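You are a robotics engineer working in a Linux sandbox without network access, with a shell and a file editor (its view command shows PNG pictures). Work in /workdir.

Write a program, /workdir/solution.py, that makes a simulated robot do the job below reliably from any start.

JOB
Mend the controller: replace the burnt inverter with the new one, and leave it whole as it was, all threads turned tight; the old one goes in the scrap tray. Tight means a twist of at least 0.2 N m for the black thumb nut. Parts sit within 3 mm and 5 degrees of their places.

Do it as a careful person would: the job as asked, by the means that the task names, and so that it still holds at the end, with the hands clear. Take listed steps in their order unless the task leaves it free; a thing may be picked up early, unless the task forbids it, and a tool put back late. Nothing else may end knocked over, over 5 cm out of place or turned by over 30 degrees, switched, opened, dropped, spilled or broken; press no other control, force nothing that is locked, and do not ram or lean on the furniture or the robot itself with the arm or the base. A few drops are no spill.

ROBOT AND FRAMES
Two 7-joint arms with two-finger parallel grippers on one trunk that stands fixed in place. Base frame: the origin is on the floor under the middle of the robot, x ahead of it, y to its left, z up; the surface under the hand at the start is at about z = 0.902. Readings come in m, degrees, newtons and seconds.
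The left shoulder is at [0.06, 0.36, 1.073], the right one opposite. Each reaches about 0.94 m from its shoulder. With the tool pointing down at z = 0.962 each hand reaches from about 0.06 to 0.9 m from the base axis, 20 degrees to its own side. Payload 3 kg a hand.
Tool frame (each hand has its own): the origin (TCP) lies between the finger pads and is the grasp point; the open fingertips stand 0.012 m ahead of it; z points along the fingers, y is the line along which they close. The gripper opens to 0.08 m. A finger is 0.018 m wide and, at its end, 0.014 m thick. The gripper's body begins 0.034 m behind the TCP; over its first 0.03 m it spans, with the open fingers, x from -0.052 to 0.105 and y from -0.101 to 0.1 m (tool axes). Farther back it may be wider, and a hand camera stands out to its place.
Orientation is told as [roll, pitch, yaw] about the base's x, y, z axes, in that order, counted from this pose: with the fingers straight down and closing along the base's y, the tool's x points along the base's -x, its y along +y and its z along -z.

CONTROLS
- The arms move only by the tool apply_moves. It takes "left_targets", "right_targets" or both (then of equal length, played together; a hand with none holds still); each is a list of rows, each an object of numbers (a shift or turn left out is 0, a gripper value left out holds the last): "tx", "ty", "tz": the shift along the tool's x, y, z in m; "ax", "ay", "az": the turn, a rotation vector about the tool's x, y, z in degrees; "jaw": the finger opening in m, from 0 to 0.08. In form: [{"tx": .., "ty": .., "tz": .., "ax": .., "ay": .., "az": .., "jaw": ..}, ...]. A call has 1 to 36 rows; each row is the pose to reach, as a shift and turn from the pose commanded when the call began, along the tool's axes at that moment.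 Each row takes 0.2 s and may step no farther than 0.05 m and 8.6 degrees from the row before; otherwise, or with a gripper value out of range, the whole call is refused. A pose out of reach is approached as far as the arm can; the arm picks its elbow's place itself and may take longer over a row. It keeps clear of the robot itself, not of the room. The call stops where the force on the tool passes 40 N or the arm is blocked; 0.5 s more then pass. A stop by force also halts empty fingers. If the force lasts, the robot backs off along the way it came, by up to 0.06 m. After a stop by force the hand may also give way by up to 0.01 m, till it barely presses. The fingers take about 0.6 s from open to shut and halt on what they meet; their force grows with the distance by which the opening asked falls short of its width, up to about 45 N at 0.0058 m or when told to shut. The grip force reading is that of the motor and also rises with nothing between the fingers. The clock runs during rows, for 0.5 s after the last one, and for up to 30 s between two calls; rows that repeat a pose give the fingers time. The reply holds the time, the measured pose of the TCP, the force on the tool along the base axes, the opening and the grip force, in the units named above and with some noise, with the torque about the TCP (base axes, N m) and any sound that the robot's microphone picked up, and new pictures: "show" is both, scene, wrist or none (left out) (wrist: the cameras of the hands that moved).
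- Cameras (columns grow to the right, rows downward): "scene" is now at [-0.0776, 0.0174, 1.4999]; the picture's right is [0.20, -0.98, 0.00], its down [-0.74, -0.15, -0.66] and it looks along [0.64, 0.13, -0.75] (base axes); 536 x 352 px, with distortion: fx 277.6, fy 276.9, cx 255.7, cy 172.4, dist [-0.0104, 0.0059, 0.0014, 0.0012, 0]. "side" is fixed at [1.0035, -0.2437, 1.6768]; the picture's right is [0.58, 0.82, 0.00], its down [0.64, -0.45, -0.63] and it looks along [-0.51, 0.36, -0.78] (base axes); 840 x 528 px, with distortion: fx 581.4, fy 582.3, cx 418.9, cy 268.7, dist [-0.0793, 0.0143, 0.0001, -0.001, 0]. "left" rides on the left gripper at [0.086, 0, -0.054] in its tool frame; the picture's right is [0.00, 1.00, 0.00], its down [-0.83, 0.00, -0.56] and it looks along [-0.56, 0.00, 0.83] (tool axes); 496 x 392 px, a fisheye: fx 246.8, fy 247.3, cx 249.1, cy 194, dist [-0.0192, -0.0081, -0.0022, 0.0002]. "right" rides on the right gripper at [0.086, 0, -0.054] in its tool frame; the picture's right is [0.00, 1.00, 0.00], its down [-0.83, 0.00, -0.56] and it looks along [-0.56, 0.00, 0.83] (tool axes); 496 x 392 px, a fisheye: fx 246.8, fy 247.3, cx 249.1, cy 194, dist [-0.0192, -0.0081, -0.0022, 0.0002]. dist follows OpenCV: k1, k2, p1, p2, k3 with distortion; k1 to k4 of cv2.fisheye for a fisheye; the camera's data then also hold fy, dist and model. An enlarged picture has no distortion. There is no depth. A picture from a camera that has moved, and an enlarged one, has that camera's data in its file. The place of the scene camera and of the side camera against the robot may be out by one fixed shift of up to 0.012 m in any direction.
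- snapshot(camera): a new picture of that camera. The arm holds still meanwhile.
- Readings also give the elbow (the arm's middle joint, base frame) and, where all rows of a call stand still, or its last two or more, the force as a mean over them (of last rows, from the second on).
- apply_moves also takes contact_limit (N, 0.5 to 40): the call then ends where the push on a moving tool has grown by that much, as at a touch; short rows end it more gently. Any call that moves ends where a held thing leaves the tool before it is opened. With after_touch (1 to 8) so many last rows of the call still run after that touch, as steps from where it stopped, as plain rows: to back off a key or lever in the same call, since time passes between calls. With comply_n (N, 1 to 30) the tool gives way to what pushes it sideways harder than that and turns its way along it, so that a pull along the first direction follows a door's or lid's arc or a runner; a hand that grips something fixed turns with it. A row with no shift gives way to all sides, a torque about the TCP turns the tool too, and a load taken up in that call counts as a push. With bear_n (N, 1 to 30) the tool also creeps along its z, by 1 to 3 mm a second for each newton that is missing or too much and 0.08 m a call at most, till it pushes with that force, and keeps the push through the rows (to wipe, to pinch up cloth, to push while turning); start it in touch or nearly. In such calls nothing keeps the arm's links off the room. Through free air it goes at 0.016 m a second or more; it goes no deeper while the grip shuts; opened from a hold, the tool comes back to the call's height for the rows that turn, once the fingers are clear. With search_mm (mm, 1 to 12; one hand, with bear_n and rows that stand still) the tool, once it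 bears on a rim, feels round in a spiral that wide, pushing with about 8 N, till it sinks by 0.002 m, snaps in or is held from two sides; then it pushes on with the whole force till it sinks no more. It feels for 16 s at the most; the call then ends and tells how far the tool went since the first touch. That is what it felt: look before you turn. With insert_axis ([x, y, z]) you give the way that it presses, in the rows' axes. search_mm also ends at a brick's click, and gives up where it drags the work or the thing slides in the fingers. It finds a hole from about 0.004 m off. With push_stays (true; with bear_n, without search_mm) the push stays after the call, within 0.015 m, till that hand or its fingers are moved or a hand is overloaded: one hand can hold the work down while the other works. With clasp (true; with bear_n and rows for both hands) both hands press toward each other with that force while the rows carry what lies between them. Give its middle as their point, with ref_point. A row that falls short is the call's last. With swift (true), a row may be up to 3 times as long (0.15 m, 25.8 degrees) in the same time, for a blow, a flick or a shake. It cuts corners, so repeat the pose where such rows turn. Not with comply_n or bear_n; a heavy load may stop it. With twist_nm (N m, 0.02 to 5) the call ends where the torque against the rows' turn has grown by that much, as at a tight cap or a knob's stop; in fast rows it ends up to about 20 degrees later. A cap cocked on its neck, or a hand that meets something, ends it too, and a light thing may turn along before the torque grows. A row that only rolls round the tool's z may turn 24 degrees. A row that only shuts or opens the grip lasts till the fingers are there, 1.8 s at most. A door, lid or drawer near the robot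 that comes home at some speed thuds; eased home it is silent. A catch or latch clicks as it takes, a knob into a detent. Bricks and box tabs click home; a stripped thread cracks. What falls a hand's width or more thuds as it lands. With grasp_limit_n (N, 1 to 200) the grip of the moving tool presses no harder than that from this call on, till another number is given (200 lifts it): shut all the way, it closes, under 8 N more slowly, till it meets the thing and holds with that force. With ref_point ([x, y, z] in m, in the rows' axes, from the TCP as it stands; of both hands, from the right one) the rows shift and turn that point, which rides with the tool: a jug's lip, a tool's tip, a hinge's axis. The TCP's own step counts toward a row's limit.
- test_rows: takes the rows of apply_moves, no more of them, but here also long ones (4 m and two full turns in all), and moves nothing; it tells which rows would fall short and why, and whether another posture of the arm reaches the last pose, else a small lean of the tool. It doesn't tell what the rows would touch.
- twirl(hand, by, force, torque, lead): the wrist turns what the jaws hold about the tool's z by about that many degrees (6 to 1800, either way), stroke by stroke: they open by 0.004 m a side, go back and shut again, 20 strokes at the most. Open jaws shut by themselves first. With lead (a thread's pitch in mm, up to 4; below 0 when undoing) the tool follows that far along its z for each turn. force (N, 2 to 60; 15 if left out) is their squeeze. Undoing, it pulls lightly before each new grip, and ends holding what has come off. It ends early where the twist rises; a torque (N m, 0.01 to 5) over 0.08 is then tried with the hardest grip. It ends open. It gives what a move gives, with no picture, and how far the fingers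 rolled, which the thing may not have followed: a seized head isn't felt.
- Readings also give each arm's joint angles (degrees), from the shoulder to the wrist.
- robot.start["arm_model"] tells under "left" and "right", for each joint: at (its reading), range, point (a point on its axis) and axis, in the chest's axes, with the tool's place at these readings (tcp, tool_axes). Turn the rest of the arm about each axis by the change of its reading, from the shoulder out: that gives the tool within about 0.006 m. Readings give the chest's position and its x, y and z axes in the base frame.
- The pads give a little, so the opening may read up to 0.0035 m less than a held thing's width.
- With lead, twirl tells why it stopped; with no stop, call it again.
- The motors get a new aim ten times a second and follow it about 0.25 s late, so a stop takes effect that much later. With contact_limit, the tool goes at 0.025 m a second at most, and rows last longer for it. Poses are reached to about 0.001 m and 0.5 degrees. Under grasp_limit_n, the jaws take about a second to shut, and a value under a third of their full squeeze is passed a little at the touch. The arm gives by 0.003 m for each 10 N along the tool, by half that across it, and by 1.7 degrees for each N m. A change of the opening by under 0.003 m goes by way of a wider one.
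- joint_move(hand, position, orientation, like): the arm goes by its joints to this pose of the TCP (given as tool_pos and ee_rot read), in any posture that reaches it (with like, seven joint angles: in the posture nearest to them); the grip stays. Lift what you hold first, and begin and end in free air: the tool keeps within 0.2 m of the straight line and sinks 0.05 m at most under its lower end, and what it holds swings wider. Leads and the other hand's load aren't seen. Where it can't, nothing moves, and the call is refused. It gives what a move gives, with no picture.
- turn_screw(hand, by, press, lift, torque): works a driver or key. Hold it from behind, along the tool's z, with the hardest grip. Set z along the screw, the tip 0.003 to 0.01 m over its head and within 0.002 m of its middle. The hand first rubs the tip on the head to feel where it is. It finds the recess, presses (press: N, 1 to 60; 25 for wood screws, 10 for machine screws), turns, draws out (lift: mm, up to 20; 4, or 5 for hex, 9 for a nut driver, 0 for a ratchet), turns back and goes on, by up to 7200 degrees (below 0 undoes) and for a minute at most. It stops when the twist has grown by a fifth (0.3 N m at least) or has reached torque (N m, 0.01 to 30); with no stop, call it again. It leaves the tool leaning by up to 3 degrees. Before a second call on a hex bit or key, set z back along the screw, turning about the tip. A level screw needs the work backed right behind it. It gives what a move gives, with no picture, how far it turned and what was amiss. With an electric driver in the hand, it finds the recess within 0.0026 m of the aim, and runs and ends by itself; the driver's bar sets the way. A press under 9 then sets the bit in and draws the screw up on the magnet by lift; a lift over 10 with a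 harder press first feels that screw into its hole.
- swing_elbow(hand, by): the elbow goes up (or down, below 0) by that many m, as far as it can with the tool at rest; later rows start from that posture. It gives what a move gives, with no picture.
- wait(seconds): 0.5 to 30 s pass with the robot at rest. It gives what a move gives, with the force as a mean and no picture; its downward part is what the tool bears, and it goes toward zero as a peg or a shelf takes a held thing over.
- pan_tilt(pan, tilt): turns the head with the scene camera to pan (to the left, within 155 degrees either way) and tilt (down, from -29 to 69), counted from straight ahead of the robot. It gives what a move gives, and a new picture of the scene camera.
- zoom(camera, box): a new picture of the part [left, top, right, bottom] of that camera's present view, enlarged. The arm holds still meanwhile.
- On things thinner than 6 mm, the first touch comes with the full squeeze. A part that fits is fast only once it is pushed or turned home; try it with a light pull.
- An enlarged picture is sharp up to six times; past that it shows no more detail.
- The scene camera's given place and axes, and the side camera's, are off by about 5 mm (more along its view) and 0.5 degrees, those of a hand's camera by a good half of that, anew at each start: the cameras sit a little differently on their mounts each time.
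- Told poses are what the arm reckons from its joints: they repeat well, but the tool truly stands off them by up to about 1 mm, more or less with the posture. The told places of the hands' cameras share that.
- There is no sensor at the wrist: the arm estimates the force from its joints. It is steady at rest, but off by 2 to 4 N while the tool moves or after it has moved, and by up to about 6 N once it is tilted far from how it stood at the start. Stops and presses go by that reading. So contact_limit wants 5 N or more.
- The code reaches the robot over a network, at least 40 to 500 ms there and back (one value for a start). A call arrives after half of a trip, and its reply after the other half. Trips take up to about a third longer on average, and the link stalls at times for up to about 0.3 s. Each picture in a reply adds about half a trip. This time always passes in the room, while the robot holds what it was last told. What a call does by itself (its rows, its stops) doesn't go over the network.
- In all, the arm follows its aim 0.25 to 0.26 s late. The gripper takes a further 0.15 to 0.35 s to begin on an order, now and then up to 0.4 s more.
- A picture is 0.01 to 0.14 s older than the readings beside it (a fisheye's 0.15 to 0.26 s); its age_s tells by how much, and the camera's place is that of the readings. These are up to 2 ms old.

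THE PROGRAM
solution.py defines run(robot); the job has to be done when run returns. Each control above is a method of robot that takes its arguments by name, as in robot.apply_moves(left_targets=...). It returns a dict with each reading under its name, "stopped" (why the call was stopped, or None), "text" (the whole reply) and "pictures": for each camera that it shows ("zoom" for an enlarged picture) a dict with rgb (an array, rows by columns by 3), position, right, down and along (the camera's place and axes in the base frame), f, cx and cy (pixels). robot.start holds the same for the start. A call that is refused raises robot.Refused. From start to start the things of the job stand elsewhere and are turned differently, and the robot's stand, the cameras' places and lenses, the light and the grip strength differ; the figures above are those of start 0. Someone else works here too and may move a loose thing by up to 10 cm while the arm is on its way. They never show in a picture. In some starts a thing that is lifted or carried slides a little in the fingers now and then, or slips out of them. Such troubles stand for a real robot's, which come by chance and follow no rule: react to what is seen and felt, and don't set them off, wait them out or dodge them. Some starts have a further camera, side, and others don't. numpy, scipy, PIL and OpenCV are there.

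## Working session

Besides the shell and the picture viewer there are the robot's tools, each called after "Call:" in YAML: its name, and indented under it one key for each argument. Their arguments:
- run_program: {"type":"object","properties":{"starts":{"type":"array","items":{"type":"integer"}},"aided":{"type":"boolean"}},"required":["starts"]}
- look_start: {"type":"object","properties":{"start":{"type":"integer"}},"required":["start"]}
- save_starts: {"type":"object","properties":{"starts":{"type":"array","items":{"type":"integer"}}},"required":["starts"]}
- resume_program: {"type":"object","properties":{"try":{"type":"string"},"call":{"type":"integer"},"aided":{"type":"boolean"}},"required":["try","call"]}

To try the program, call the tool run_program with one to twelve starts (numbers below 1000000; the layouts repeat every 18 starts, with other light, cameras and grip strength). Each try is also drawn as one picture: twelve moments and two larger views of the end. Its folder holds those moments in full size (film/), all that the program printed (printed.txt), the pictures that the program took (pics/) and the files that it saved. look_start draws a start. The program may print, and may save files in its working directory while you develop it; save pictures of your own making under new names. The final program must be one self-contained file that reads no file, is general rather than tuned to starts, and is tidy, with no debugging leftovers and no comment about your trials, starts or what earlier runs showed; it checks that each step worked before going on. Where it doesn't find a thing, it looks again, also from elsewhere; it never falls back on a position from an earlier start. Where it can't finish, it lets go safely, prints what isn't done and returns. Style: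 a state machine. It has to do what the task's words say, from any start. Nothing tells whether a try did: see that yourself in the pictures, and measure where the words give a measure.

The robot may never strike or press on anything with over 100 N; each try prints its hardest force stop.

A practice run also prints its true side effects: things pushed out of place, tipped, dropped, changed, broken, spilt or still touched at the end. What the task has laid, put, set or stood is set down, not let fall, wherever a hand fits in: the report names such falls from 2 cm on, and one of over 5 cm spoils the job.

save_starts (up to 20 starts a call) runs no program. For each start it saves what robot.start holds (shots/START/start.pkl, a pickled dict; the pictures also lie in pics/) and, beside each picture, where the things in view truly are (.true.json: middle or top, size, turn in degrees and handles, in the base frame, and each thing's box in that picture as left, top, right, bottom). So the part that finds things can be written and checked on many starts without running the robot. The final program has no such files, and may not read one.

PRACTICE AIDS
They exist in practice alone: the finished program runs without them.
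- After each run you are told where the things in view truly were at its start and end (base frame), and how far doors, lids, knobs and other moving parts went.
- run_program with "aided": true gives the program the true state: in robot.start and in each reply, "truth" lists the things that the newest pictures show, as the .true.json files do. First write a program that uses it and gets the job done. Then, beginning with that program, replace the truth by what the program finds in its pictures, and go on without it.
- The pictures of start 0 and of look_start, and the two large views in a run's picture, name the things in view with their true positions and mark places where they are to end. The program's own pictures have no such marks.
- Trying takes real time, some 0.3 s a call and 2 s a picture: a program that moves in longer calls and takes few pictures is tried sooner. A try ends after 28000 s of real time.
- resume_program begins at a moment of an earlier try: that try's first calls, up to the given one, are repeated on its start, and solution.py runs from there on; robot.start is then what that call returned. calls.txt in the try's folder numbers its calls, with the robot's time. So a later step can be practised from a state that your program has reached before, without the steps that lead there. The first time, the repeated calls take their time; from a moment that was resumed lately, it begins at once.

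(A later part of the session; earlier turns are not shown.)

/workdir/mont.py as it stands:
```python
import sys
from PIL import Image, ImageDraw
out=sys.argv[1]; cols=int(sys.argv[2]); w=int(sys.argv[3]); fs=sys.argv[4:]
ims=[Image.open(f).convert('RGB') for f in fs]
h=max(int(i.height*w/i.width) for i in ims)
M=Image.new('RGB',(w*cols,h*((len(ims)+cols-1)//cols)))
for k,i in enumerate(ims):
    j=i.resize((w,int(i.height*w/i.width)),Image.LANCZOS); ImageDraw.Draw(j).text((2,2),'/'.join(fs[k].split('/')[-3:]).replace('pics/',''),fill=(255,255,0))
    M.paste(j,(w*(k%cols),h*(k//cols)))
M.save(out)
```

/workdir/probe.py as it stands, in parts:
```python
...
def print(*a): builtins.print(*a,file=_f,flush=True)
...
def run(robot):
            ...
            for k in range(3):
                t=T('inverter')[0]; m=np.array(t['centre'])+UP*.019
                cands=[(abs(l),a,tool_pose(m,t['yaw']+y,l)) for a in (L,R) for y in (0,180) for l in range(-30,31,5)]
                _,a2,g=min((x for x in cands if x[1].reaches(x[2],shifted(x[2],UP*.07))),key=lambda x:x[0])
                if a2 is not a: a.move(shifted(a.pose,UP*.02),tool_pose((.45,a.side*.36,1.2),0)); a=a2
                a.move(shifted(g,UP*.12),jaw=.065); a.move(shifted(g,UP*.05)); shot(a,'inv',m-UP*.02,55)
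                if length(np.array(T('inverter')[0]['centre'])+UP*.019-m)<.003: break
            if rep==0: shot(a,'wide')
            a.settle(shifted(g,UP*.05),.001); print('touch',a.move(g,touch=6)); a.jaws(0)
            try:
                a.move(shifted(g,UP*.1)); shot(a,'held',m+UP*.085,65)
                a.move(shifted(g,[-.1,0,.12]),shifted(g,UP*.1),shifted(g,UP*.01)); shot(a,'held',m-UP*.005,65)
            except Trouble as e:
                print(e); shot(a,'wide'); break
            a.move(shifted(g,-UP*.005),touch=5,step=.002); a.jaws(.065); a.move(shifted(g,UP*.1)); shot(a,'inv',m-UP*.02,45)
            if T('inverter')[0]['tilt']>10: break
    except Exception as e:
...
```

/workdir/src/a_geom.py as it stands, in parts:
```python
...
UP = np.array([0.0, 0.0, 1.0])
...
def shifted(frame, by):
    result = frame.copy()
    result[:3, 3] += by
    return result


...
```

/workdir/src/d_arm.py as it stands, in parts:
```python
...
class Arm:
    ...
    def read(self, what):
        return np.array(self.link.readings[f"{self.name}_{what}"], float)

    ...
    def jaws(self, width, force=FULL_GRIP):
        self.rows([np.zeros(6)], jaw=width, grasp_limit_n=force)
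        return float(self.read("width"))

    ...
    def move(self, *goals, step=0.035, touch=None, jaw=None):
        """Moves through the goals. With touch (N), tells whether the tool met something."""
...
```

```bash
cd /workdir && cat runs/016_start0/log.txt; tail -15 runs/016_start0/calls.txt | cut -c1-300
```

```text
wide left [0.5989 0.2258 1.2399] roll 57 59 str 0.668 [  6.7  15.5   6.8  70.7   3.1 113.2  14.3] 0.08 [([0.696, 0.091, 0.923], -119.0, 0)]
open left [0.5989 0.2258 1.2399] roll 57 59 str 0.668 [  6.7  15.5   6.8  70.7   3.1 113.2  14.3] 0.08 [([0.696, 0.091, 0.923], -119.0, 0)]
open left [0.5989 0.2258 1.2399] roll 57 59 str 0.668 [  6.7  15.5   6.8  70.7   3.1 113.2  14.3] 0.08 [([0.696, 0.091, 0.923], -119.0, 0)]
shut left [0.6003 0.225  1.2397] roll 57 59 str 0.669 [  6.8  15.9   6.9  70.3   3.  113.4  14.3] 0.0 [([0.696, 0.091, 0.923], -119.0, 0)]
wide left [0.7605 0.225  1.2002] roll -118 -115 str 0.597 [  -4.4   12.1   18.    94.6  -14.3   45.3 -160. ] 0.08 [([0.696, 0.091, 0.923], -119.0, 0)]
wide right [ 0.6003 -0.1747  1.2394] roll -62 -65 str 0.678 [ 10.9  19.    7.6  66.    4.1 114.1  19.7] 0.08 [([0.696, 0.091, 0.923], -119.0, 0)]
open right [ 0.6003 -0.1747  1.2394] roll -62 -65 str 0.678 [ 10.9  19.    7.6  66.    4.1 114.1  19.7] 0.08 [([0.696, 0.091, 0.923], -119.0, 0)]
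open right [ 0.6003 -0.1747  1.2394] roll -62 -65 str 0.678 [ 10.9  19.    7.6  66.    4.1 114.1  19.7] 0.08 [([0.696, 0.091, 0.923], -119.0, 0)]
shut right [ 0.6003 -0.1752  1.2396] roll -62 -65 str 0.678 [ 10.8  19.    7.6  65.9   4.1 114.2  19.7] 0.0 [([0.696, 0.091, 0.923], -119.0, 0)]
wide right [ 0.7595 -0.1752  1.1997] roll 113 109 str 0.608 [  -1.8   14.6   20.5   91.3  -18.4   47.4 -154. ] 0.08 [([0.696, 0.091, 0.923], -119.0, 0)]
nut left [0.6078 0.1095 1.0525] roll 135 144 str 0.548 [-21.   15.3  49.3 107.6 -12.9  63.1  98.7] 0.08 [([0.696, 0.091, 0.923], -119.0, 0)]
ctl left [0.6078 0.1095 1.0525] roll 135 144 str 0.548 [-21.   15.3  49.3 107.6 -12.9  63.1  98.7] 0.08 [([0.696, 0.091, 0.923], -119.0, 0)]
nut left [0.6079 0.1105 1.0512] roll 45 58 str 0.546 [-31.9  19.8  62.1 107.9 -19.4  63.7  13.2] 0.08 [([0.696, 0.091, 0.923], -119.0, 0)]
ctl left [0.6079 0.1105 1.0512] roll 45 58 str 0.546 [-31.9  19.8  62.1 107.9 -19.4  63.7  13.2] 0.08 [([0.696, 0.091, 0.923], -119.0, 0)]
nut left [0.6088 0.1098 1.0529] roll -45 -22 str 0.549 [-41.6  33.4  77.9 106.  -34.9  70.2 -67.3] 0.08 [([0.696, 0.091, 0.923], -119.0, 0)]
ctl left [0.6088 0.1098 1.0529] roll -45 -22 str 0.549 [-41.6  33.4  77.9 106.  -34.9  70.2 -67.3] 0.08 [([0.696, 0.091, 0.923], -119.0, 0)]
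nut left [0.6072 0.1101 1.0513] roll -135 -103 str 0.545 [ -44.6   49.    88.6  105.2  -50.3   78.8 -148. ] 0.08 [([0.696, 0.091, 0.923], -119.0, 0)]
ctl left [0.6072 0.1101 1.0513] roll -135 -103 str 0.545 [ -44.6   49.    88.6  105.2  -50.3   78.8 -148. ] 0.08 [([0.696, 0.091, 0.923], -119.0, 0)]
inv left [0.6971 0.09   0.9927] roll -51 -28 str 0.616 [-22.4  47.6  62.7  86.9 -43.8  72.1 -73.1] 0.065 [([0.696, 0.091, 0.923], -119.0, 0)]
wide left [0.6971 0.09   0.9927] roll -51 -28 str 0.616 [-22.4  47.6  62.7  86.9 -43.8  72.1 -73.1] 0.065 [([0.696, 0.091, 0.923], -119.0, 0)]
touch True
held left [0.6962 0.0913 1.0416] roll -51 -30 str 0.628 [-22.6  45.1  64.8  83.3 -41.   77.4 -74.9] 0.0 [([0.696, 0.091, 0.923], -119.0, 0)]
held left [0.6952 0.0909 0.9578] roll -51 -27 str 0.614 [-21.2  50.1  60.7  87.3 -45.2  71.1 -72.2] 0.0 [([0.696, 0.091, 0.923], -119.0, 0)]
inv left [0.6962 0.0907 1.0423] roll -51 -30 str 0.629 [-22.   44.4  63.8  83.2 -40.   77.2 -74.7] 0.065 [([0.696, 0.091, 0.923], -119.0, 0)]
inv left [0.6965 0.0908 0.9922] roll -51 -29 str 0.617 [-22.   47.2  61.9  86.7 -42.9  72.3 -73.6] 0.065 [([0.696, 0.091, 0.923], -119.0, 0)]
touch True
held left [0.6958 0.0913 1.0426] roll -51 -30 str 0.628 [-22.3  44.4  64.1  83.5 -40.1  77.  -74.8] 0.0 [([0.696, 0.091, 0.923], -119.0, 0)]
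the left arm stopped in row 9 (left hand): the force on the tool passed its limit at 40 N (the readings are from after the stop); the commanded pose is now the measured one
wide left [0.6956 0.0914 0.9591] roll -51 -28 str 0.611 [-21.3  48.8  59.8  88.4 -44.1  69.3 -72.5] 0.0 [([0.696, 0.091, 0.923], -119.0, 0)]

48 63.7 s apply_moves
49 63.8 s zoom
50 65.2 s apply_moves
51 66.7 s apply_moves
52 68.0 s apply_moves
53 68.1 s zoom
54 69.0 s apply_moves
55 70.0 s apply_moves
56 70.1 s zoom
57 72.4 s apply_moves
58 74.0 s apply_moves
59 75.2 s apply_moves
60 75.3 s zoom
61 78.0 s apply_moves
62 78.1 s snapshot
```

View /workdir/runs/016_start0/film.png

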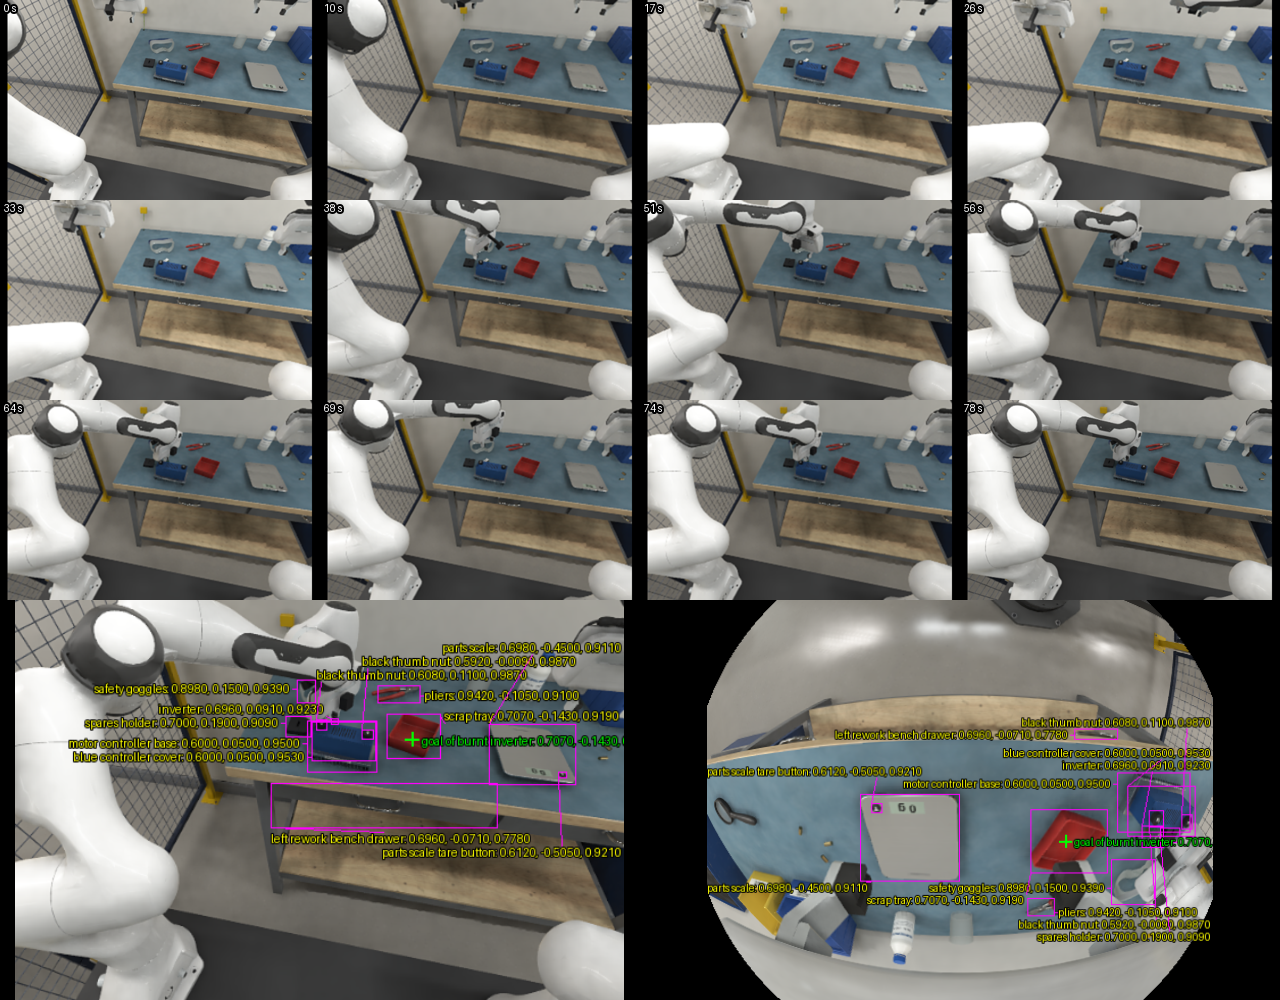

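```bash
cd /workdir && python - <<'E'
s=open('probe.py').read()
s=s.replace("print('touch',a.move(g,touch=6)); a.jaws(0)","hit=a.move(g,touch=6); print('touch',hit)\n            if hit: a.move(shifted(g,UP*.1)); break\n            a.jaws(0)")
open('probe.py','w').write(s)
E
cat src/a_geom.py src/d_arm.py probe.py > solution.py; nproc; free -g
```

```text
2
               total        used        free      shared  buff/cache   available
Mem:               3           0           3           0           0           3
Swap:              0           0           0
```

Call:
run_program:
  starts: [1,2,3,4,5,6,7,8,9,10,11,12]
  aided: true

```text
start 1: the program ran to its end; ended at 61 s after 44 calls; force stops 0; side effects: none; picture: runs/017_start1/film.png
truly, at the start (base frame, m): motor controller base middle [0.672, 0.001, 0.95], turned -125.0 degrees; inverter middle [0.74, 0.14, 0.923], turned -100.0 degrees; blue controller cover middle [0.672, 0.001, 0.953], turned -125.0 degrees; black thumb nut middle [0.706, 0.05, 0.987], turned -125.0 degrees; black thumb nut middle [0.638, -0.048, 0.987], turned -125.0 degrees; scrap top [0.71, -0.215, 0.906], turned -90.0 degrees; scrap tray middle [0.71, -0.215, 0.919], turned -90.0 degrees; parts scale middle [0.698, -0.45, 0.911], turned -90.0 degrees; parts scale tare button middle [0.612, -0.505, 0.921], slid to -0.0 (shut 0.0, open 0.002); spares holder middle [0.7, 0.19, 0.909], turned -90.0 degrees; safety goggles middle [0.898, 0.15, 0.939], turned -70.0 degrees; left rework bench drawer middle [0.696, -0.071, 0.778], slid to 0.0 (shut 0.0, open 0.415); pliers middle [0.942, -0.105, 0.91], turned -60.0 degrees
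truly, at the end (base frame, m): motor controller base middle [0.672, 0.001, 0.95], turned -125.0 degrees; inverter middle [0.74, 0.14, 0.923], turned -100.0 degrees; blue controller cover middle [0.672, 0.001, 0.953], turned -125.0 degrees; black thumb nut middle [0.706, 0.05, 0.987], turned -125.0 degrees; black thumb nut middle [0.638, -0.048, 0.987], turned -125.0 degrees; scrap top [0.71, -0.215, 0.906], turned -90.0 degrees; spares holder middle [0.7, 0.19, 0.909], turned -90.0 degrees; safety goggles middle [0.898, 0.15, 0.939], turned -70.0 degrees; pliers middle [0.942, -0.105, 0.91], turned -60.0 degrees; left rework bench drawer middle [0.696, -0.071, 0.778], slid to 0.0 (shut 0.0, open 0.415); parts scale tare button middle [0.612, -0.505, 0.921], slid to -0.0 (shut 0.0, open 0.002); scrap tray middle [0.71, -0.215, 0.919], turned -90.0 degrees; parts scale middle [0.698, -0.45, 0.911], turned -90.0 degrees
truly, parts that move: parts scale tare button slides from 0 (shut) to 2 (open) mm: -0 at the start, -0 to -0 on the way, -0 at the end; left rework bench drawer slides from 0 (shut) to 415 (open) mm: 0 at the start, 0 to 0 on the way, 0 at the end

start 2: the program ran to its end; ended at 92 s after 66 calls; force stops 0; side effects: none; picture: runs/017_start2/film.png
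truly, at the start (base frame, m): motor controller base middle [0.643, 0.003, 0.95], turned -79.0 degrees; inverter middle [0.822, -0.002, 0.923], turned -25.0 degrees; blue controller cover middle [0.643, 0.003, 0.953], turned -79.0 degrees; black thumb nut middle [0.631, 0.062, 0.987], turned -79.0 degrees; black thumb nut middle [0.654, -0.056, 0.987], turned -79.0 degrees; scrap top [0.71, -0.215, 0.906], turned -90.0 degrees; spares holder middle [0.7, 0.19, 0.909], turned -90.0 degrees; scrap tray middle [0.71, -0.215, 0.919], turned -90.0 degrees; parts scale tare button middle [0.612, -0.505, 0.921], slid to -0.0 (shut 0.0, open 0.002); safety goggles middle [0.898, 0.15, 0.939], turned -70.0 degrees; parts scale middle [0.698, -0.45, 0.911], turned -90.0 degrees
truly, at the end (base frame, m): motor controller base middle [0.643, 0.003, 0.95], turned -79.0 degrees; inverter middle [0.819, -0.006, 0.923], turned -25.0 degrees; blue controller cover middle [0.643, 0.003, 0.953], turned -79.0 degrees; black thumb nut middle [0.631, 0.062, 0.987], turned -79.0 degrees; black thumb nut middle [0.654, -0.056, 0.987], turned -79.0 degrees; scrap top [0.71, -0.215, 0.906], turned -90.0 degrees; safety goggles middle [0.898, 0.15, 0.939], turned -70.0 degrees; pliers middle [0.942, -0.105, 0.91], turned -60.0 degrees; spares holder middle [0.7, 0.19, 0.909], turned -90.0 degrees; scrap tray middle [0.71, -0.215, 0.919], turned -90.0 degrees; left rework bench drawer middle [0.696, -0.071, 0.778], slid to 0.0 (shut 0.0, open 0.415); parts scale tare button middle [0.612, -0.505, 0.921], slid to -0.0 (shut 0.0, open 0.002); parts scale middle [0.698, -0.45, 0.911], turned -90.0 degrees; plastic beaker middle [0.998, -0.36, 0.942], turned 0.0 degrees
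truly, parts that move: parts scale tare button slides from 0 (shut) to 2 (open) mm: -0 at the start, -0 to -0 on the way, -0 at the end; left rework bench drawer slides from 0 (shut) to 415 (open) mm: 0 at the start, 0 to 0 on the way, 0 at the end

start 3: the program ran to its end; ended at 86 s after 66 calls; force stops 0; side effects: none; picture: runs/017_start3/film.png
truly, at the start (base frame, m): motor controller base middle [0.645, 0.021, 0.95], turned -88.0 degrees; inverter middle [0.748, 0.122, 0.923], turned 38.0 degrees; blue controller cover middle [0.645, 0.021, 0.953], turned -88.0 degrees; black thumb nut middle [0.643, 0.08, 0.987], turned -88.0 degrees; black thumb nut middle [0.648, -0.039, 0.987], turned -88.0 degrees; scrap top [0.71, -0.215, 0.906], turned -90.0 degrees; scrap tray middle [0.71, -0.215, 0.919], turned -90.0 degrees; parts scale middle [0.698, -0.45, 0.911], turned -90.0 degrees; parts scale tare button middle [0.612, -0.505, 0.921], slid to -0.0 (shut 0.0, open 0.002); spares holder middle [0.7, 0.19, 0.909], turned -90.0 degrees; left rework bench drawer middle [0.696, -0.071, 0.778], slid to 0.0 (shut 0.0, open 0.415); safety goggles middle [0.898, 0.15, 0.939], turned -70.0 degrees; pliers middle [0.942, -0.105, 0.91], turned -60.0 degrees
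truly, at the end (base frame, m): motor controller base middle [0.645, 0.021, 0.95], turned -88.0 degrees; inverter middle [0.749, 0.123, 0.923], turned 38.0 degrees; blue controller cover middle [0.645, 0.021, 0.953], turned -88.0 degrees; black thumb nut middle [0.643, 0.08, 0.987], turned -88.0 degrees; black thumb nut middle [0.648, -0.039, 0.987], turned -88.0 degrees; scrap top [0.71, -0.215, 0.906], turned -90.0 degrees; spares holder middle [0.7, 0.19, 0.909], turned -90.0 degrees; safety goggles middle [0.898, 0.15, 0.939], turned -70.0 degrees; pliers middle [0.942, -0.105, 0.91], turned -60.0 degrees; left rework bench drawer middle [0.696, -0.071, 0.778], slid to 0.0 (shut 0.0, open 0.415); parts scale tare button middle [0.612, -0.505, 0.921], slid to -0.0 (shut 0.0, open 0.002); scrap tray middle [0.71, -0.215, 0.919], turned -90.0 degrees; parts scale middle [0.698, -0.45, 0.911], turned -90.0 degrees
truly, parts that move: parts scale tare button slides from 0 (shut) to 2 (open) mm: -0 at the start, -0 to -0 on the way, -0 at the end; left rework bench drawer slides from 0 (shut) to 415 (open) mm: 0 at the start, 0 to 0 on the way, 0 at the end

start 4: the program ran to its end; ended at 106 s after 67 calls; force stops 0; side effects: none; picture: runs/017_start4/film.png
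truly, at the start (base frame, m): motor controller base middle [0.719, -0.012, 0.95], turned -94.0 degrees; inverter middle [0.593, 0.173, 0.923], turned -21.0 degrees; blue controller cover middle [0.719, -0.012, 0.953], turned -94.0 degrees; black thumb nut middle [0.723, 0.048, 0.987], turned -94.0 degrees; black thumb nut middle [0.715, -0.071, 0.987], turned -94.0 degrees; scrap top [0.71, -0.215, 0.906], turned -90.0 degrees; spares holder middle [0.7, 0.19, 0.909], turned -90.0 degrees; safety goggles middle [0.898, 0.15, 0.939], turned -70.0 degrees; scrap tray middle [0.71, -0.215, 0.919], turned -90.0 degrees; parts scale tare button middle [0.612, -0.505, 0.921], slid to -0.0 (shut 0.0, open 0.002); parts scale middle [0.698, -0.45, 0.911], turned -90.0 degrees
truly, at the end (base frame, m): motor controller base middle [0.719, -0.012, 0.95], turned -94.0 degrees; inverter middle [0.588, 0.16, 0.923], turned -22.0 degrees; blue controller cover middle [0.719, -0.012, 0.953], turned -94.0 degrees; black thumb nut middle [0.723, 0.048, 0.987], turned -94.0 degrees; black thumb nut middle [0.715, -0.071, 0.987], turned -94.0 degrees; scrap top [0.71, -0.215, 0.906], turned -90.0 degrees; spares holder middle [0.7, 0.19, 0.909], turned -90.0 degrees; safety goggles middle [0.898, 0.15, 0.939], turned -70.0 degrees; parts scale tare button middle [0.612, -0.505, 0.921], slid to -0.0 (shut 0.0, open 0.002); left rework bench drawer middle [0.696, -0.071, 0.778], slid to 0.0 (shut 0.0, open 0.415); parts scale middle [0.698, -0.45, 0.911], turned -90.0 degrees; scrap tray middle [0.71, -0.215, 0.919], turned -90.0 degrees; pliers middle [0.942, -0.105, 0.91], turned -60.0 degrees
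truly, parts that move: parts scale tare button slides from 0 (shut) to 2 (open) mm: -0 at the start, -0 to -0 on the way, -0 at the end; left rework bench drawer slides from 0 (shut) to 415 (open) mm: 0 at the start, 0 to 0 on the way, 0 at the end

start 5: the program ran to its end; ended at 89 s after 65 calls; force stops 0; side effects: none; picture: runs/017_start5/film.png
truly, at the start (base frame, m): motor controller base middle [0.631, 0.109, 0.95], turned -37.0 degrees; inverter middle [0.731, 0.315, 0.923], turned 115.0 degrees; blue controller cover middle [0.631, 0.109, 0.953], turned -37.0 degrees; black thumb nut middle [0.583, 0.146, 0.987], turned -37.0 degrees; black thumb nut middle [0.678, 0.073, 0.987], turned -37.0 degrees; scrap top [0.653, -0.068, 0.906], turned 8.0 degrees; spares holder middle [0.7, 0.24, 0.909], turned -90.0 degrees; scrap tray middle [0.653, -0.068, 0.919], turned 8.0 degrees
truly, at the end (base frame, m): motor controller base middle [0.631, 0.109, 0.95], turned -37.0 degrees; inverter middle [0.73, 0.315, 0.923], turned 115.0 degrees; blue controller cover middle [0.631, 0.109, 0.953], turned -37.0 degrees; black thumb nut middle [0.583, 0.146, 0.987], turned -37.0 degrees; black thumb nut middle [0.678, 0.073, 0.987], turned -37.0 degrees; scrap top [0.653, -0.068, 0.906], turned 8.0 degrees; spares holder middle [0.7, 0.24, 0.909], turned -90.0 degrees; safety goggles middle [0.898, 0.2, 0.939], turned -70.0 degrees; parts scale tare button middle [0.612, -0.455, 0.921], slid to -0.0 (shut 0.0, open 0.002); parts scale middle [0.698, -0.4, 0.911], turned -90.0 degrees; scrap tray middle [0.653, -0.068, 0.919], turned 8.0 degrees; left rework bench drawer middle [0.696, -0.021, 0.778], slid to 0.0 (shut 0.0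, open 0.415); pliers middle [0.942, -0.055, 0.91], turned -60.0 degrees
truly, parts that move: parts scale tare button slides from 0 (shut) to 2 (open) mm: -0 at the start, -0 to -0 on the way, -0 at the end; left rework bench drawer slides from 0 (shut) to 415 (open) mm: 0 at the start, 0 to 0 on the way, 0 at the end

start 6: the program ran to its end; ended at 74 s after 45 calls; force stops 0; side effects: none; picture: runs/017_start6/film.png
truly, at the start (base frame, m): motor controller base middle [0.692, 0.047, 0.95], turned -92.0 degrees; inverter middle [0.781, -0.02, 0.923], turned -23.0 degrees; blue controller cover middle [0.692, 0.047, 0.953], turned -92.0 degrees; black thumb nut middle [0.694, 0.107, 0.987], turned -92.0 degrees; black thumb nut middle [0.689, -0.013, 0.987], turned -92.0 degrees; scrap top [0.71, -0.165, 0.906], turned -90.0 degrees; scrap tray middle [0.71, -0.165, 0.919], turned -90.0 degrees; parts scale middle [0.698, -0.4, 0.911], turned -90.0 degrees; spares holder middle [0.7, 0.24, 0.909], turned -90.0 degrees; parts scale tare button middle [0.612, -0.455, 0.921], slid to -0.0 (shut 0.0, open 0.002); safety goggles middle [0.898, 0.2, 0.939], turned -70.0 degrees; pliers middle [0.942, -0.055, 0.91], turned -60.0 degrees; plastic beaker middle [0.998, -0.31, 0.942], turned 0.0 degrees; bottle cap middle [1.008, -0.47, 1.045], turned -90.0 degrees
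truly, at the end (base frame, m): motor controller base middle [0.692, 0.047, 0.95], turned -92.0 degrees; inverter middle [0.781, -0.02, 0.923], turned -23.0 degrees; blue controller cover middle [0.692, 0.047, 0.953], turned -92.0 degrees; black thumb nut middle [0.694, 0.107, 0.987], turned -92.0 degrees; black thumb nut middle [0.689, -0.013, 0.987], turned -92.0 degrees; scrap top [0.71, -0.165, 0.906], turned -90.0 degrees; pliers middle [0.942, -0.055, 0.91], turned -60.0 degrees; scrap tray middle [0.71, -0.165, 0.919], turned -90.0 degrees; safety goggles middle [0.898, 0.2, 0.939], turned -70.0 degrees; left rework bench drawer middle [0.696, -0.021, 0.778], slid to 0.0 (shut 0.0, open 0.415); spares holder middle [0.7, 0.24, 0.909], turned -90.0 degrees; parts scale tare button middle [0.612, -0.455, 0.921], slid to -0.0 (shut 0.0, open 0.002); plastic beaker middle [0.998, -0.31, 0.942], turned 0.0 degrees; parts scale middle [0.698, -0.4, 0.911], turned -90.0 degrees
truly, parts that move: parts scale tare button slides from 0 (shut) to 2 (open) mm: -0 at the start, -0 to -0 on the way, -0 at the end; left rework bench drawer slides from 0 (shut) to 415 (open) mm: 0 at the start, 0 to 0 on the way, 0 at the end

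start 7: the program ran to its end; ended at 75 s after 44 calls; force stops 0; side effects: none; picture: runs/017_start7/film.png
truly, at the start (base frame, m): motor controller base middle [0.756, 0.007, 0.95], turned -93.0 degrees; inverter middle [0.811, 0.153, 0.923], turned -34.0 degrees; blue controller cover middle [0.756, 0.007, 0.953], turned -93.0 degrees; black thumb nut middle [0.759, 0.067, 0.987], turned -93.0 degrees; black thumb nut middle [0.753, -0.053, 0.987], turned -93.0 degrees; scrap top [0.8, -0.193, 0.906], turned 8.0 degrees; spares holder middle [0.75, 0.14, 0.909], turned -90.0 degrees; scrap tray middle [0.8, -0.193, 0.919], turned 8.0 degrees; parts scale middle [0.748, -0.5, 0.911], turned -90.0 degrees; parts scale tare button middle [0.662, -0.555, 0.921], slid to -0.0 (shut 0.0, open 0.002); safety goggles middle [0.948, 0.1, 0.939], turned -70.0 degrees
truly, at the end (base frame, m): motor controller base middle [0.756, 0.007, 0.95], turned -93.0 degrees; inverter middle [0.811, 0.153, 0.923], turned -34.0 degrees; blue controller cover middle [0.756, 0.007, 0.953], turned -93.0 degrees; black thumb nut middle [0.759, 0.067, 0.987], turned -93.0 degrees; black thumb nut middle [0.753, -0.053, 0.987], turned -93.0 degrees; scrap top [0.8, -0.193, 0.906], turned 8.0 degrees; spares holder middle [0.75, 0.14, 0.909], turned -90.0 degrees; safety goggles middle [0.948, 0.1, 0.939], turned -70.0 degrees; scrap tray middle [0.8, -0.193, 0.919], turned 8.0 degrees; pliers middle [0.992, -0.155, 0.91], turned -60.0 degrees; left rework bench drawer middle [0.746, -0.121, 0.778], slid to 0.0 (shut 0.0, open 0.415); parts scale tare button middle [0.662, -0.555, 0.921], slid to -0.0 (shut 0.0, open 0.002); parts scale middle [0.748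, -0.5, 0.911], turned -90.0 degrees
truly, parts that move: parts scale tare button slides from 0 (shut) to 2 (open) mm: -0 at the start, -0 to -0 on the way, -0 at the end; left rework bench drawer slides from 0 (shut) to 415 (open) mm: 0 at the start, 0 to 0 on the way, 0 at the end

start 8: the program ran to its end; ended at 68 s after 49 calls; force stops 0; side effects: none; picture: runs/017_start8/film.png
truly, at the start (base frame, m): motor controller base middle [0.661, 0.049, 0.95], turned -53.0 degrees; inverter middle [0.544, 0.193, 0.923], turned -148.0 degrees; blue controller cover middle [0.661, 0.049, 0.953], turned -53.0 degrees; black thumb nut middle [0.625, 0.097, 0.987], turned -53.0 degrees; black thumb nut middle [0.697, 0.001, 0.987], turned -53.0 degrees; scrap top [0.685, -0.146, 0.906], turned 172.0 degrees; scrap tray middle [0.685, -0.146, 0.919], turned 172.0 degrees; spares holder middle [0.7, 0.19, 0.909], turned -90.0 degrees; parts scale middle [0.698, -0.45, 0.911], turned -90.0 degrees; parts scale tare button middle [0.612, -0.505, 0.921], slid to -0.0 (shut 0.0, open 0.002); safety goggles middle [0.898, 0.15, 0.939], turned -70.0 degrees
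truly, at the end (base frame, m): motor controller base middle [0.661, 0.049, 0.95], turned -53.0 degrees; inverter middle [0.541, 0.145, 0.91], turned -23.0 degrees; blue controller cover middle [0.661, 0.049, 0.953], turned -53.0 degrees; black thumb nut middle [0.625, 0.097, 0.987], turned -53.0 degrees; black thumb nut middle [0.697, 0.001, 0.987], turned -53.0 degrees; scrap top [0.685, -0.146, 0.906], turned 172.0 degrees; spares holder middle [0.7, 0.19, 0.909], turned -90.0 degrees; safety goggles middle [0.898, 0.15, 0.939], turned -70.0 degrees; parts scale tare button middle [0.612, -0.505, 0.921], slid to -0.0 (shut 0.0, open 0.002); scrap tray middle [0.685, -0.146, 0.919], turned 172.0 degrees; parts scale middle [0.698, -0.45, 0.911], turned -90.0 degrees; left rework bench drawer middle [0.696, -0.071, 0.778], slid to 0.0 (shut 0.0, open 0.415)
truly, parts that move: parts scale tare button slides from 0 (shut) to 2 (open) mm: -0 at the start, -0 to -0 on the way, -0 at the end; left rework bench drawer slides from 0 (shut) to 415 (open) mm: 0 at the start, 0 to 0 on the way, 0 at the end

start 9: the program ran to its end; ended at 88 s after 67 calls; force stops 0; side effects: none; picture: runs/017_start9/film.png
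truly, at the start (base frame, m): motor controller base middle [0.741, -0.114, 0.95], turned -91.0 degrees; inverter middle [0.659, -0.048, 0.923], turned -19.0 degrees; blue controller cover middle [0.741, -0.114, 0.953], turned -91.0 degrees; black thumb nut middle [0.742, -0.054, 0.987], turned -91.0 degrees; black thumb nut middle [0.74, -0.174, 0.987], turned -91.0 degrees; scrap top [0.76, -0.315, 0.906], turned -90.0 degrees; spares holder middle [0.75, 0.09, 0.909], turned -90.0 degrees; scrap tray middle [0.76, -0.315, 0.919], turned -90.0 degrees
truly, at the end (base frame, m): motor controller base middle [0.741, -0.114, 0.95], turned -91.0 degrees; inverter middle [0.659, -0.048, 0.923], turned -19.0 degrees; blue controller cover middle [0.741, -0.114, 0.953], turned -91.0 degrees; black thumb nut middle [0.742, -0.054, 0.987], turned -91.0 degrees; black thumb nut middle [0.74, -0.174, 0.987], turned -91.0 degrees; scrap top [0.76, -0.315, 0.906], turned -90.0 degrees; spares holder middle [0.75, 0.09, 0.909], turned -90.0 degrees; safety goggles middle [0.948, 0.05, 0.939], turned -70.0 degrees; left rework bench drawer middle [0.746, -0.171, 0.778], slid to 0.0 (shut 0.0, open 0.415); scrap tray middle [0.76, -0.315, 0.919], turned -90.0 degrees; pliers middle [0.992, -0.205, 0.91], turned -60.0 degrees; parts scale tare button middle [0.662, -0.605, 0.921], slid to -0.0 (shut 0.0, open 0.002)
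truly, parts that move: left rework bench drawer slides from 0 (shut) to 415 (open) mm: 0 at the start, 0 to 0 on the way, 0 at the end; parts scale tare button slides from 0 (shut) to 2 (open) mm: -0 at the start, -0 to -0 on the way, -0 at the end

start 10: the program ran to its end; ended at 104 s after 66 calls; force stops 0; side effects: none; picture: runs/017_start10/film.png
truly, at the start (base frame, m): motor controller base middle [0.622, 0.071, 0.95], turned -103.0 degrees; inverter middle [0.798, 0.09, 0.923], turned 148.0 degrees; blue controller cover middle [0.622, 0.071, 0.953], turned -103.0 degrees; black thumb nut middle [0.636, 0.129, 0.987], turned -103.0 degrees; black thumb nut middle [0.608, 0.013, 0.987], turned -103.0 degrees; scrap top [0.71, -0.115, 0.906], turned -90.0 degrees; parts scale tare button middle [0.612, -0.405, 0.921], slid to -0.0 (shut 0.0, open 0.002); spares holder middle [0.7, 0.29, 0.909], turned -90.0 degrees; scrap tray middle [0.71, -0.115, 0.919], turned -90.0 degrees; parts scale middle [0.698, -0.35, 0.911], turned -90.0 degrees; safety goggles middle [0.898, 0.25, 0.939], turned -70.0 degrees
truly, at the end (base frame, m): motor controller base middle [0.622, 0.071, 0.95], turned -103.0 degrees; inverter middle [0.799, 0.09, 0.923], turned 148.0 degrees; blue controller cover middle [0.622, 0.071, 0.953], turned -103.0 degrees; black thumb nut middle [0.636, 0.129, 0.987], turned -103.0 degrees; black thumb nut middle [0.608, 0.013, 0.987], turned -103.0 degrees; scrap top [0.71, -0.115, 0.906], turned -90.0 degrees; safety goggles middle [0.898, 0.25, 0.939], turned -70.0 degrees; pliers middle [0.942, -0.005, 0.91], turned -60.0 degrees; spares holder middle [0.7, 0.29, 0.909], turned -90.0 degrees;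 scrap tray middle [0.71, -0.115, 0.919], turned -90.0 degrees; left rework bench drawer middle [0.696, 0.029, 0.778], slid to 0.0 (shut 0.0, open 0.415); parts scale tare button middle [0.612, -0.405, 0.921], slid to -0.0 (shut 0.0, open 0.002); parts scale middle [0.698, -0.35, 0.911], turned -90.0 degrees; plastic beaker middle [0.998, -0.26, 0.942], turned 0.0 degrees
truly, parts that move: parts scale tare button slides from 0 (shut) to 2 (open) mm: -0 at the start, -0 to -0 on the way, -0 at the end; left rework bench drawer slides from 0 (shut) to 415 (open) mm: 0 at the start, 0 to 0 on the way, 0 at the end

start 11: the program ran to its end; ended at 98 s after 68 calls; force stops 0; side effects: none; picture: runs/017_start11/film.png
truly, at the start (base frame, m): motor controller base middle [0.663, -0.001, 0.95], turned -65.0 degrees; inverter middle [0.618, 0.145, 0.923], turned -121.0 degrees; blue controller cover middle [0.663, -0.001, 0.953], turned -65.0 degrees; black thumb nut middle [0.638, 0.054, 0.987], turned -65.0 degrees; black thumb nut middle [0.689, -0.055, 0.987], turned -65.0 degrees; scrap top [0.71, -0.215, 0.906], turned -90.0 degrees; spares holder middle [0.7, 0.19, 0.909], turned -90.0 degrees; scrap tray middle [0.71, -0.215, 0.919], turned -90.0 degrees; parts scale middle [0.698, -0.45, 0.911], turned -90.0 degrees; safety goggles middle [0.898, 0.15, 0.939], turned -70.0 degrees; parts scale tare button middle [0.612, -0.505, 0.921], slid to -0.0 (shut 0.0, open 0.002); pliers middle [0.942, -0.105, 0.91], turned -60.0 degrees
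truly, at the end (base frame, m): motor controller base middle [0.663, -0.001, 0.95], turned -65.0 degrees; inverter middle [0.618, 0.145, 0.923], turned -121.0 degrees; blue controller cover middle [0.663, -0.001, 0.953], turned -65.0 degrees; black thumb nut middle [0.638, 0.054, 0.987], turned -65.0 degrees; black thumb nut middle [0.689, -0.055, 0.987], turned -65.0 degrees; scrap top [0.71, -0.215, 0.906], turned -90.0 degrees; spares holder middle [0.7, 0.19, 0.909], turned -90.0 degrees; safety goggles middle [0.898, 0.15, 0.939], turned -70.0 degrees; left rework bench drawer middle [0.696, -0.071, 0.778], slid to 0.0 (shut 0.0, open 0.415); parts scale tare button middle [0.612, -0.505, 0.921], slid to -0.0 (shut 0.0, open 0.002); parts scale middle [0.698, -0.45, 0.911], turned -90.0 degrees; scrap tray middle [0.71, -0.215, 0.919], turned -90.0 degrees; pliers middle [0.942, -0.105, 0.91], turned -60.0 degrees
truly, parts that move: parts scale tare button slides from 0 (shut) to 2 (open) mm: -0 at the start, -0 to -0 on the way, -0 at the end; left rework bench drawer slides from 0 (shut) to 415 (open) mm: 0 at the start, 0 to 0 on the way, 0 at the end

start 12: the program ran to its end; ended at 88 s after 66 calls; force stops 0; side effects: none; picture: runs/017_start12/film.png
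truly, at the start (base frame, m): motor controller base middle [0.664, 0.041, 0.95], turned -91.0 degrees; inverter middle [0.83, -0.005, 0.923], turned -65.0 degrees; blue controller cover middle [0.664, 0.041, 0.953], turned -91.0 degrees; black thumb nut middle [0.665, 0.101, 0.987], turned -91.0 degrees; black thumb nut middle [0.663, -0.019, 0.987], turned -91.0 degrees; scrap top [0.715, -0.134, 0.906], turned 0.0 degrees; spares holder middle [0.7, 0.19, 0.909], turned -90.0 degrees; parts scale tare button middle [0.612, -0.505, 0.921], slid to -0.0 (shut 0.0, open 0.002); safety goggles middle [0.898, 0.15, 0.939], turned -70.0 degrees; parts scale middle [0.698, -0.45, 0.911], turned -90.0 degrees; scrap tray middle [0.715, -0.134, 0.919], turned 0.0 degrees
truly, at the end (base frame, m): motor controller base middle [0.664, 0.041, 0.95], turned -91.0 degrees; inverter middle [0.831, -0.007, 0.923], turned -65.0 degrees; blue controller cover middle [0.664, 0.041, 0.953], turned -91.0 degrees; black thumb nut middle [0.665, 0.101, 0.987], turned -91.0 degrees; black thumb nut middle [0.663, -0.019, 0.987], turned -91.0 degrees; scrap top [0.715, -0.134, 0.906], turned 0.0 degrees; safety goggles middle [0.898, 0.15, 0.939], turned -70.0 degrees; pliers middle [0.942, -0.105, 0.91], turned -60.0 degrees; scrap tray middle [0.715, -0.134, 0.919], turned 0.0 degrees; spares holder middle [0.7, 0.19, 0.909], turned -90.0 degrees; left rework bench drawer middle [0.696, -0.071, 0.778], slid to 0.0 (shut 0.0, open 0.415); parts scale tare button middle [0.612, -0.505, 0.921], slid to -0.0 (shut 0.0, open 0.002); parts scale middle [0.698, -0.45, 0.911], turned -90.0 degrees; plastic beaker middle [0.998, -0.36, 0.942], turned 0.0 degrees
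truly, parts that move: parts scale tare button slides from 0 (shut) to 2 (open) mm: -0 at the start, -0 to -0 on the way, -0 at the end; left rework bench drawer slides from 0 (shut) to 415 (open) mm: 0 at the start, 0 to 0 on the way, 0 at the end
```

```bash
cd /workdir; for s in 1 2 4 6 7 8 11; do echo == $s; sed -n '19,$p' runs/017_start$s/log.txt | sed -E 's/str ([0-9.]+) \[[^]]*\]/\1/' | cut -c1-170; done
```

```text
== 1
inv left [0.7405 0.1401 0.9914] roll -37 -15 0.639 0.065 [([0.74, 0.14, 0.923], -100.0, 0)]
wide left [0.7405 0.1401 0.9914] roll -37 -15 0.639 0.065 [([0.74, 0.14, 0.923], -100.0, 0)]
touch True

== 2
inv left [ 0.8227 -0.0015  0.9925] roll 45 62 0.695 0.065 [([0.822, -0.002, 0.923], -25.0, 0)]
wide left [ 0.8227 -0.0015  0.9925] roll 45 62 0.695 0.065 [([0.822, -0.002, 0.923], -25.0, 0)]
touch False
held left [ 0.8222 -0.003   1.0415] roll 46 60 0.704 0.0372 [([0.822, -0.004, 1.023], -25.0, 1)]
held left [ 0.8219 -0.0017  0.9526] roll 45 63 0.691 0.0372 [([0.821, -0.003, 0.934], -25.0, 0)]
inv left [ 0.8223 -0.0025  1.0415] roll 45 59 0.703 0.0654 [([0.821, -0.004, 0.923], -25.0, 0)]
inv left [ 0.8215 -0.0034  0.9925] roll 46 62 0.695 0.0654 [([0.821, -0.004, 0.923], -25.0, 0)]
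touch False
held left [ 0.8218 -0.0038  1.0416] roll 46 59 0.704 0.0372 [([0.82, -0.006, 1.022], -25.0, 0)]
held left [ 0.8214 -0.0046  0.9521] roll 46 63 0.692 0.0372 [([0.82, -0.006, 0.933], -25.0, 0)]
inv left [ 0.8205 -0.004   1.0415] roll 46 59 0.702 0.0654 [([0.819, -0.006, 0.923], -25.0, 0)]

== 4
inv left [0.593  0.1731 0.9917] roll 43 48 0.493 0.0651 [([0.593, 0.173, 0.923], -21.0, 0)]
wide left [0.593  0.1731 0.9917] roll 43 48 0.493 0.0651 [([0.593, 0.173, 0.923], -21.0, 0)]
touch False
held left [0.5928 0.1739 1.042 ] roll 43 46 0.507 0.0373 [([0.593, 0.174, 1.023], -21.0, 0)]
held left [0.5935 0.1723 0.9523] roll 43 50 0.484 0.0373 [([0.594, 0.173, 0.933], -21.0, 0)]
inv left [0.5927 0.1726 1.0415] roll 43 45 0.508 0.0653 [([0.589, 0.16, 0.923], -22.0, 0)]
inv left [0.5889 0.16   0.9924] roll 44 48 0.494 0.0653 [([0.589, 0.16, 0.923], -22.0, 0)]
touch False
held left [0.5889 0.1601 1.0417] roll 44 46 0.508 0.0375 [([0.588, 0.16, 1.024], -22.0, 1)]
held left [0.5888 0.1604 0.9529] roll 43 51 0.485 0.0375 [([0.588, 0.161, 0.934], -22.0, 0)]
inv left [0.5888 0.161  1.0416] roll 44 46 0.508 0.0653 [([0.588, 0.16, 0.923], -22.0, 0)]

== 6
inv left [ 0.7811 -0.0199  0.9917] roll 50 63 0.701 0.0647 [([0.781, -0.02, 0.923], -23.0, 0)]
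wide left [ 0.7811 -0.0199  0.9917] roll 50 63 0.701 0.0647 [([0.781, -0.02, 0.923], -23.0, 0)]
touch True

== 7
inv left [0.8107 0.1532 0.9917] roll 25 39 0.685 0.0648 [([0.811, 0.153, 0.923], -34.0, 0)]
wide left [0.8107 0.1532 0.9917] roll 25 39 0.685 0.0648 [([0.811, 0.153, 0.923], -34.0, 0)]
touch True

== 8
inv left [0.5436 0.1929 0.9924] roll -84 -51 0.442 0.065 [([0.544, 0.193, 0.923], -148.0, 0)]
wide left [0.5436 0.1929 0.9924] roll -84 -51 0.442 0.065 [([0.544, 0.193, 0.923], -148.0, 0)]
touch False
held left [0.5432 0.1933 1.0415] roll -84 -52 0.458 0.0 [([0.541, 0.145, 0.91], -23.0, 90)]
the left arm stopped in row 1 (left hand): the held thing left the tool; the commanded pose is now the measured one
wide left [0.5437 0.1933 1.0418] roll -84 -52 0.459 0.0 [([0.541, 0.145, 0.91], -23.0, 90)]

== 11
inv left [0.6185 0.1447 0.9913] roll -55 -50 0.526 0.0651 [([0.618, 0.145, 0.923], -121.0, 0)]
wide left [0.6185 0.1447 0.9913] roll -55 -50 0.526 0.0651 [([0.618, 0.145, 0.923], -121.0, 0)]
touch False
held left [0.6176 0.1451 1.0414] roll -55 -51 0.539 0.0372 [([0.617, 0.145, 1.022], -121.0, 0)]
held left [0.6185 0.1442 0.9528] roll -55 -48 0.518 0.0372 [([0.618, 0.144, 0.932], -121.0, 0)]
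inv left [0.6174 0.1455 1.0422] roll -55 -51 0.539 0.0651 [([0.617, 0.145, 0.923], -121.0, 0)]
inv left [0.6165 0.1452 0.9922] roll -55 -50 0.525 0.0651 [([0.617, 0.145, 0.923], -121.0, 0)]
touch False
held left [0.6165 0.1453 1.0417] roll -55 -51 0.539 0.0372 [([0.616, 0.145, 1.023], -121.0, 0)]
held left [0.6174 0.1453 0.9523] roll -55 -48 0.516 0.0372 [([0.618, 0.145, 0.933], -122.0, 0)]
inv left [0.6169 0.1453 1.0421] roll -55 -51 0.538 0.0651 [([0.618, 0.145, 0.923], -121.0, 0)]
```

```bash
cd /workdir && ls runs/017_start8/pics | grep png | tail -5; tail -12 runs/017_start8/calls.txt; python mont.py v/m.png 4 400 $(ls runs/017_start8/pics/*.png | tail -4) $(ls runs/017_start4/pics/*.png | tail -9 | head -8)
```

```text
047_zoom.png
051_zoom.png
052_left.png
058_zoom.png
060_left.png
38 55.3 s zoom
39 57.7 s apply_moves
40 59.0 s apply_moves
41 59.2 s zoom
42 59.5 s snapshot
43 60.6 s apply_moves
44 63.2 s apply_moves
45 64.6 s apply_moves
46 65.8 s apply_moves
47 66.0 s zoom
48 67.2 s apply_moves
49 67.4 s snapshot
```

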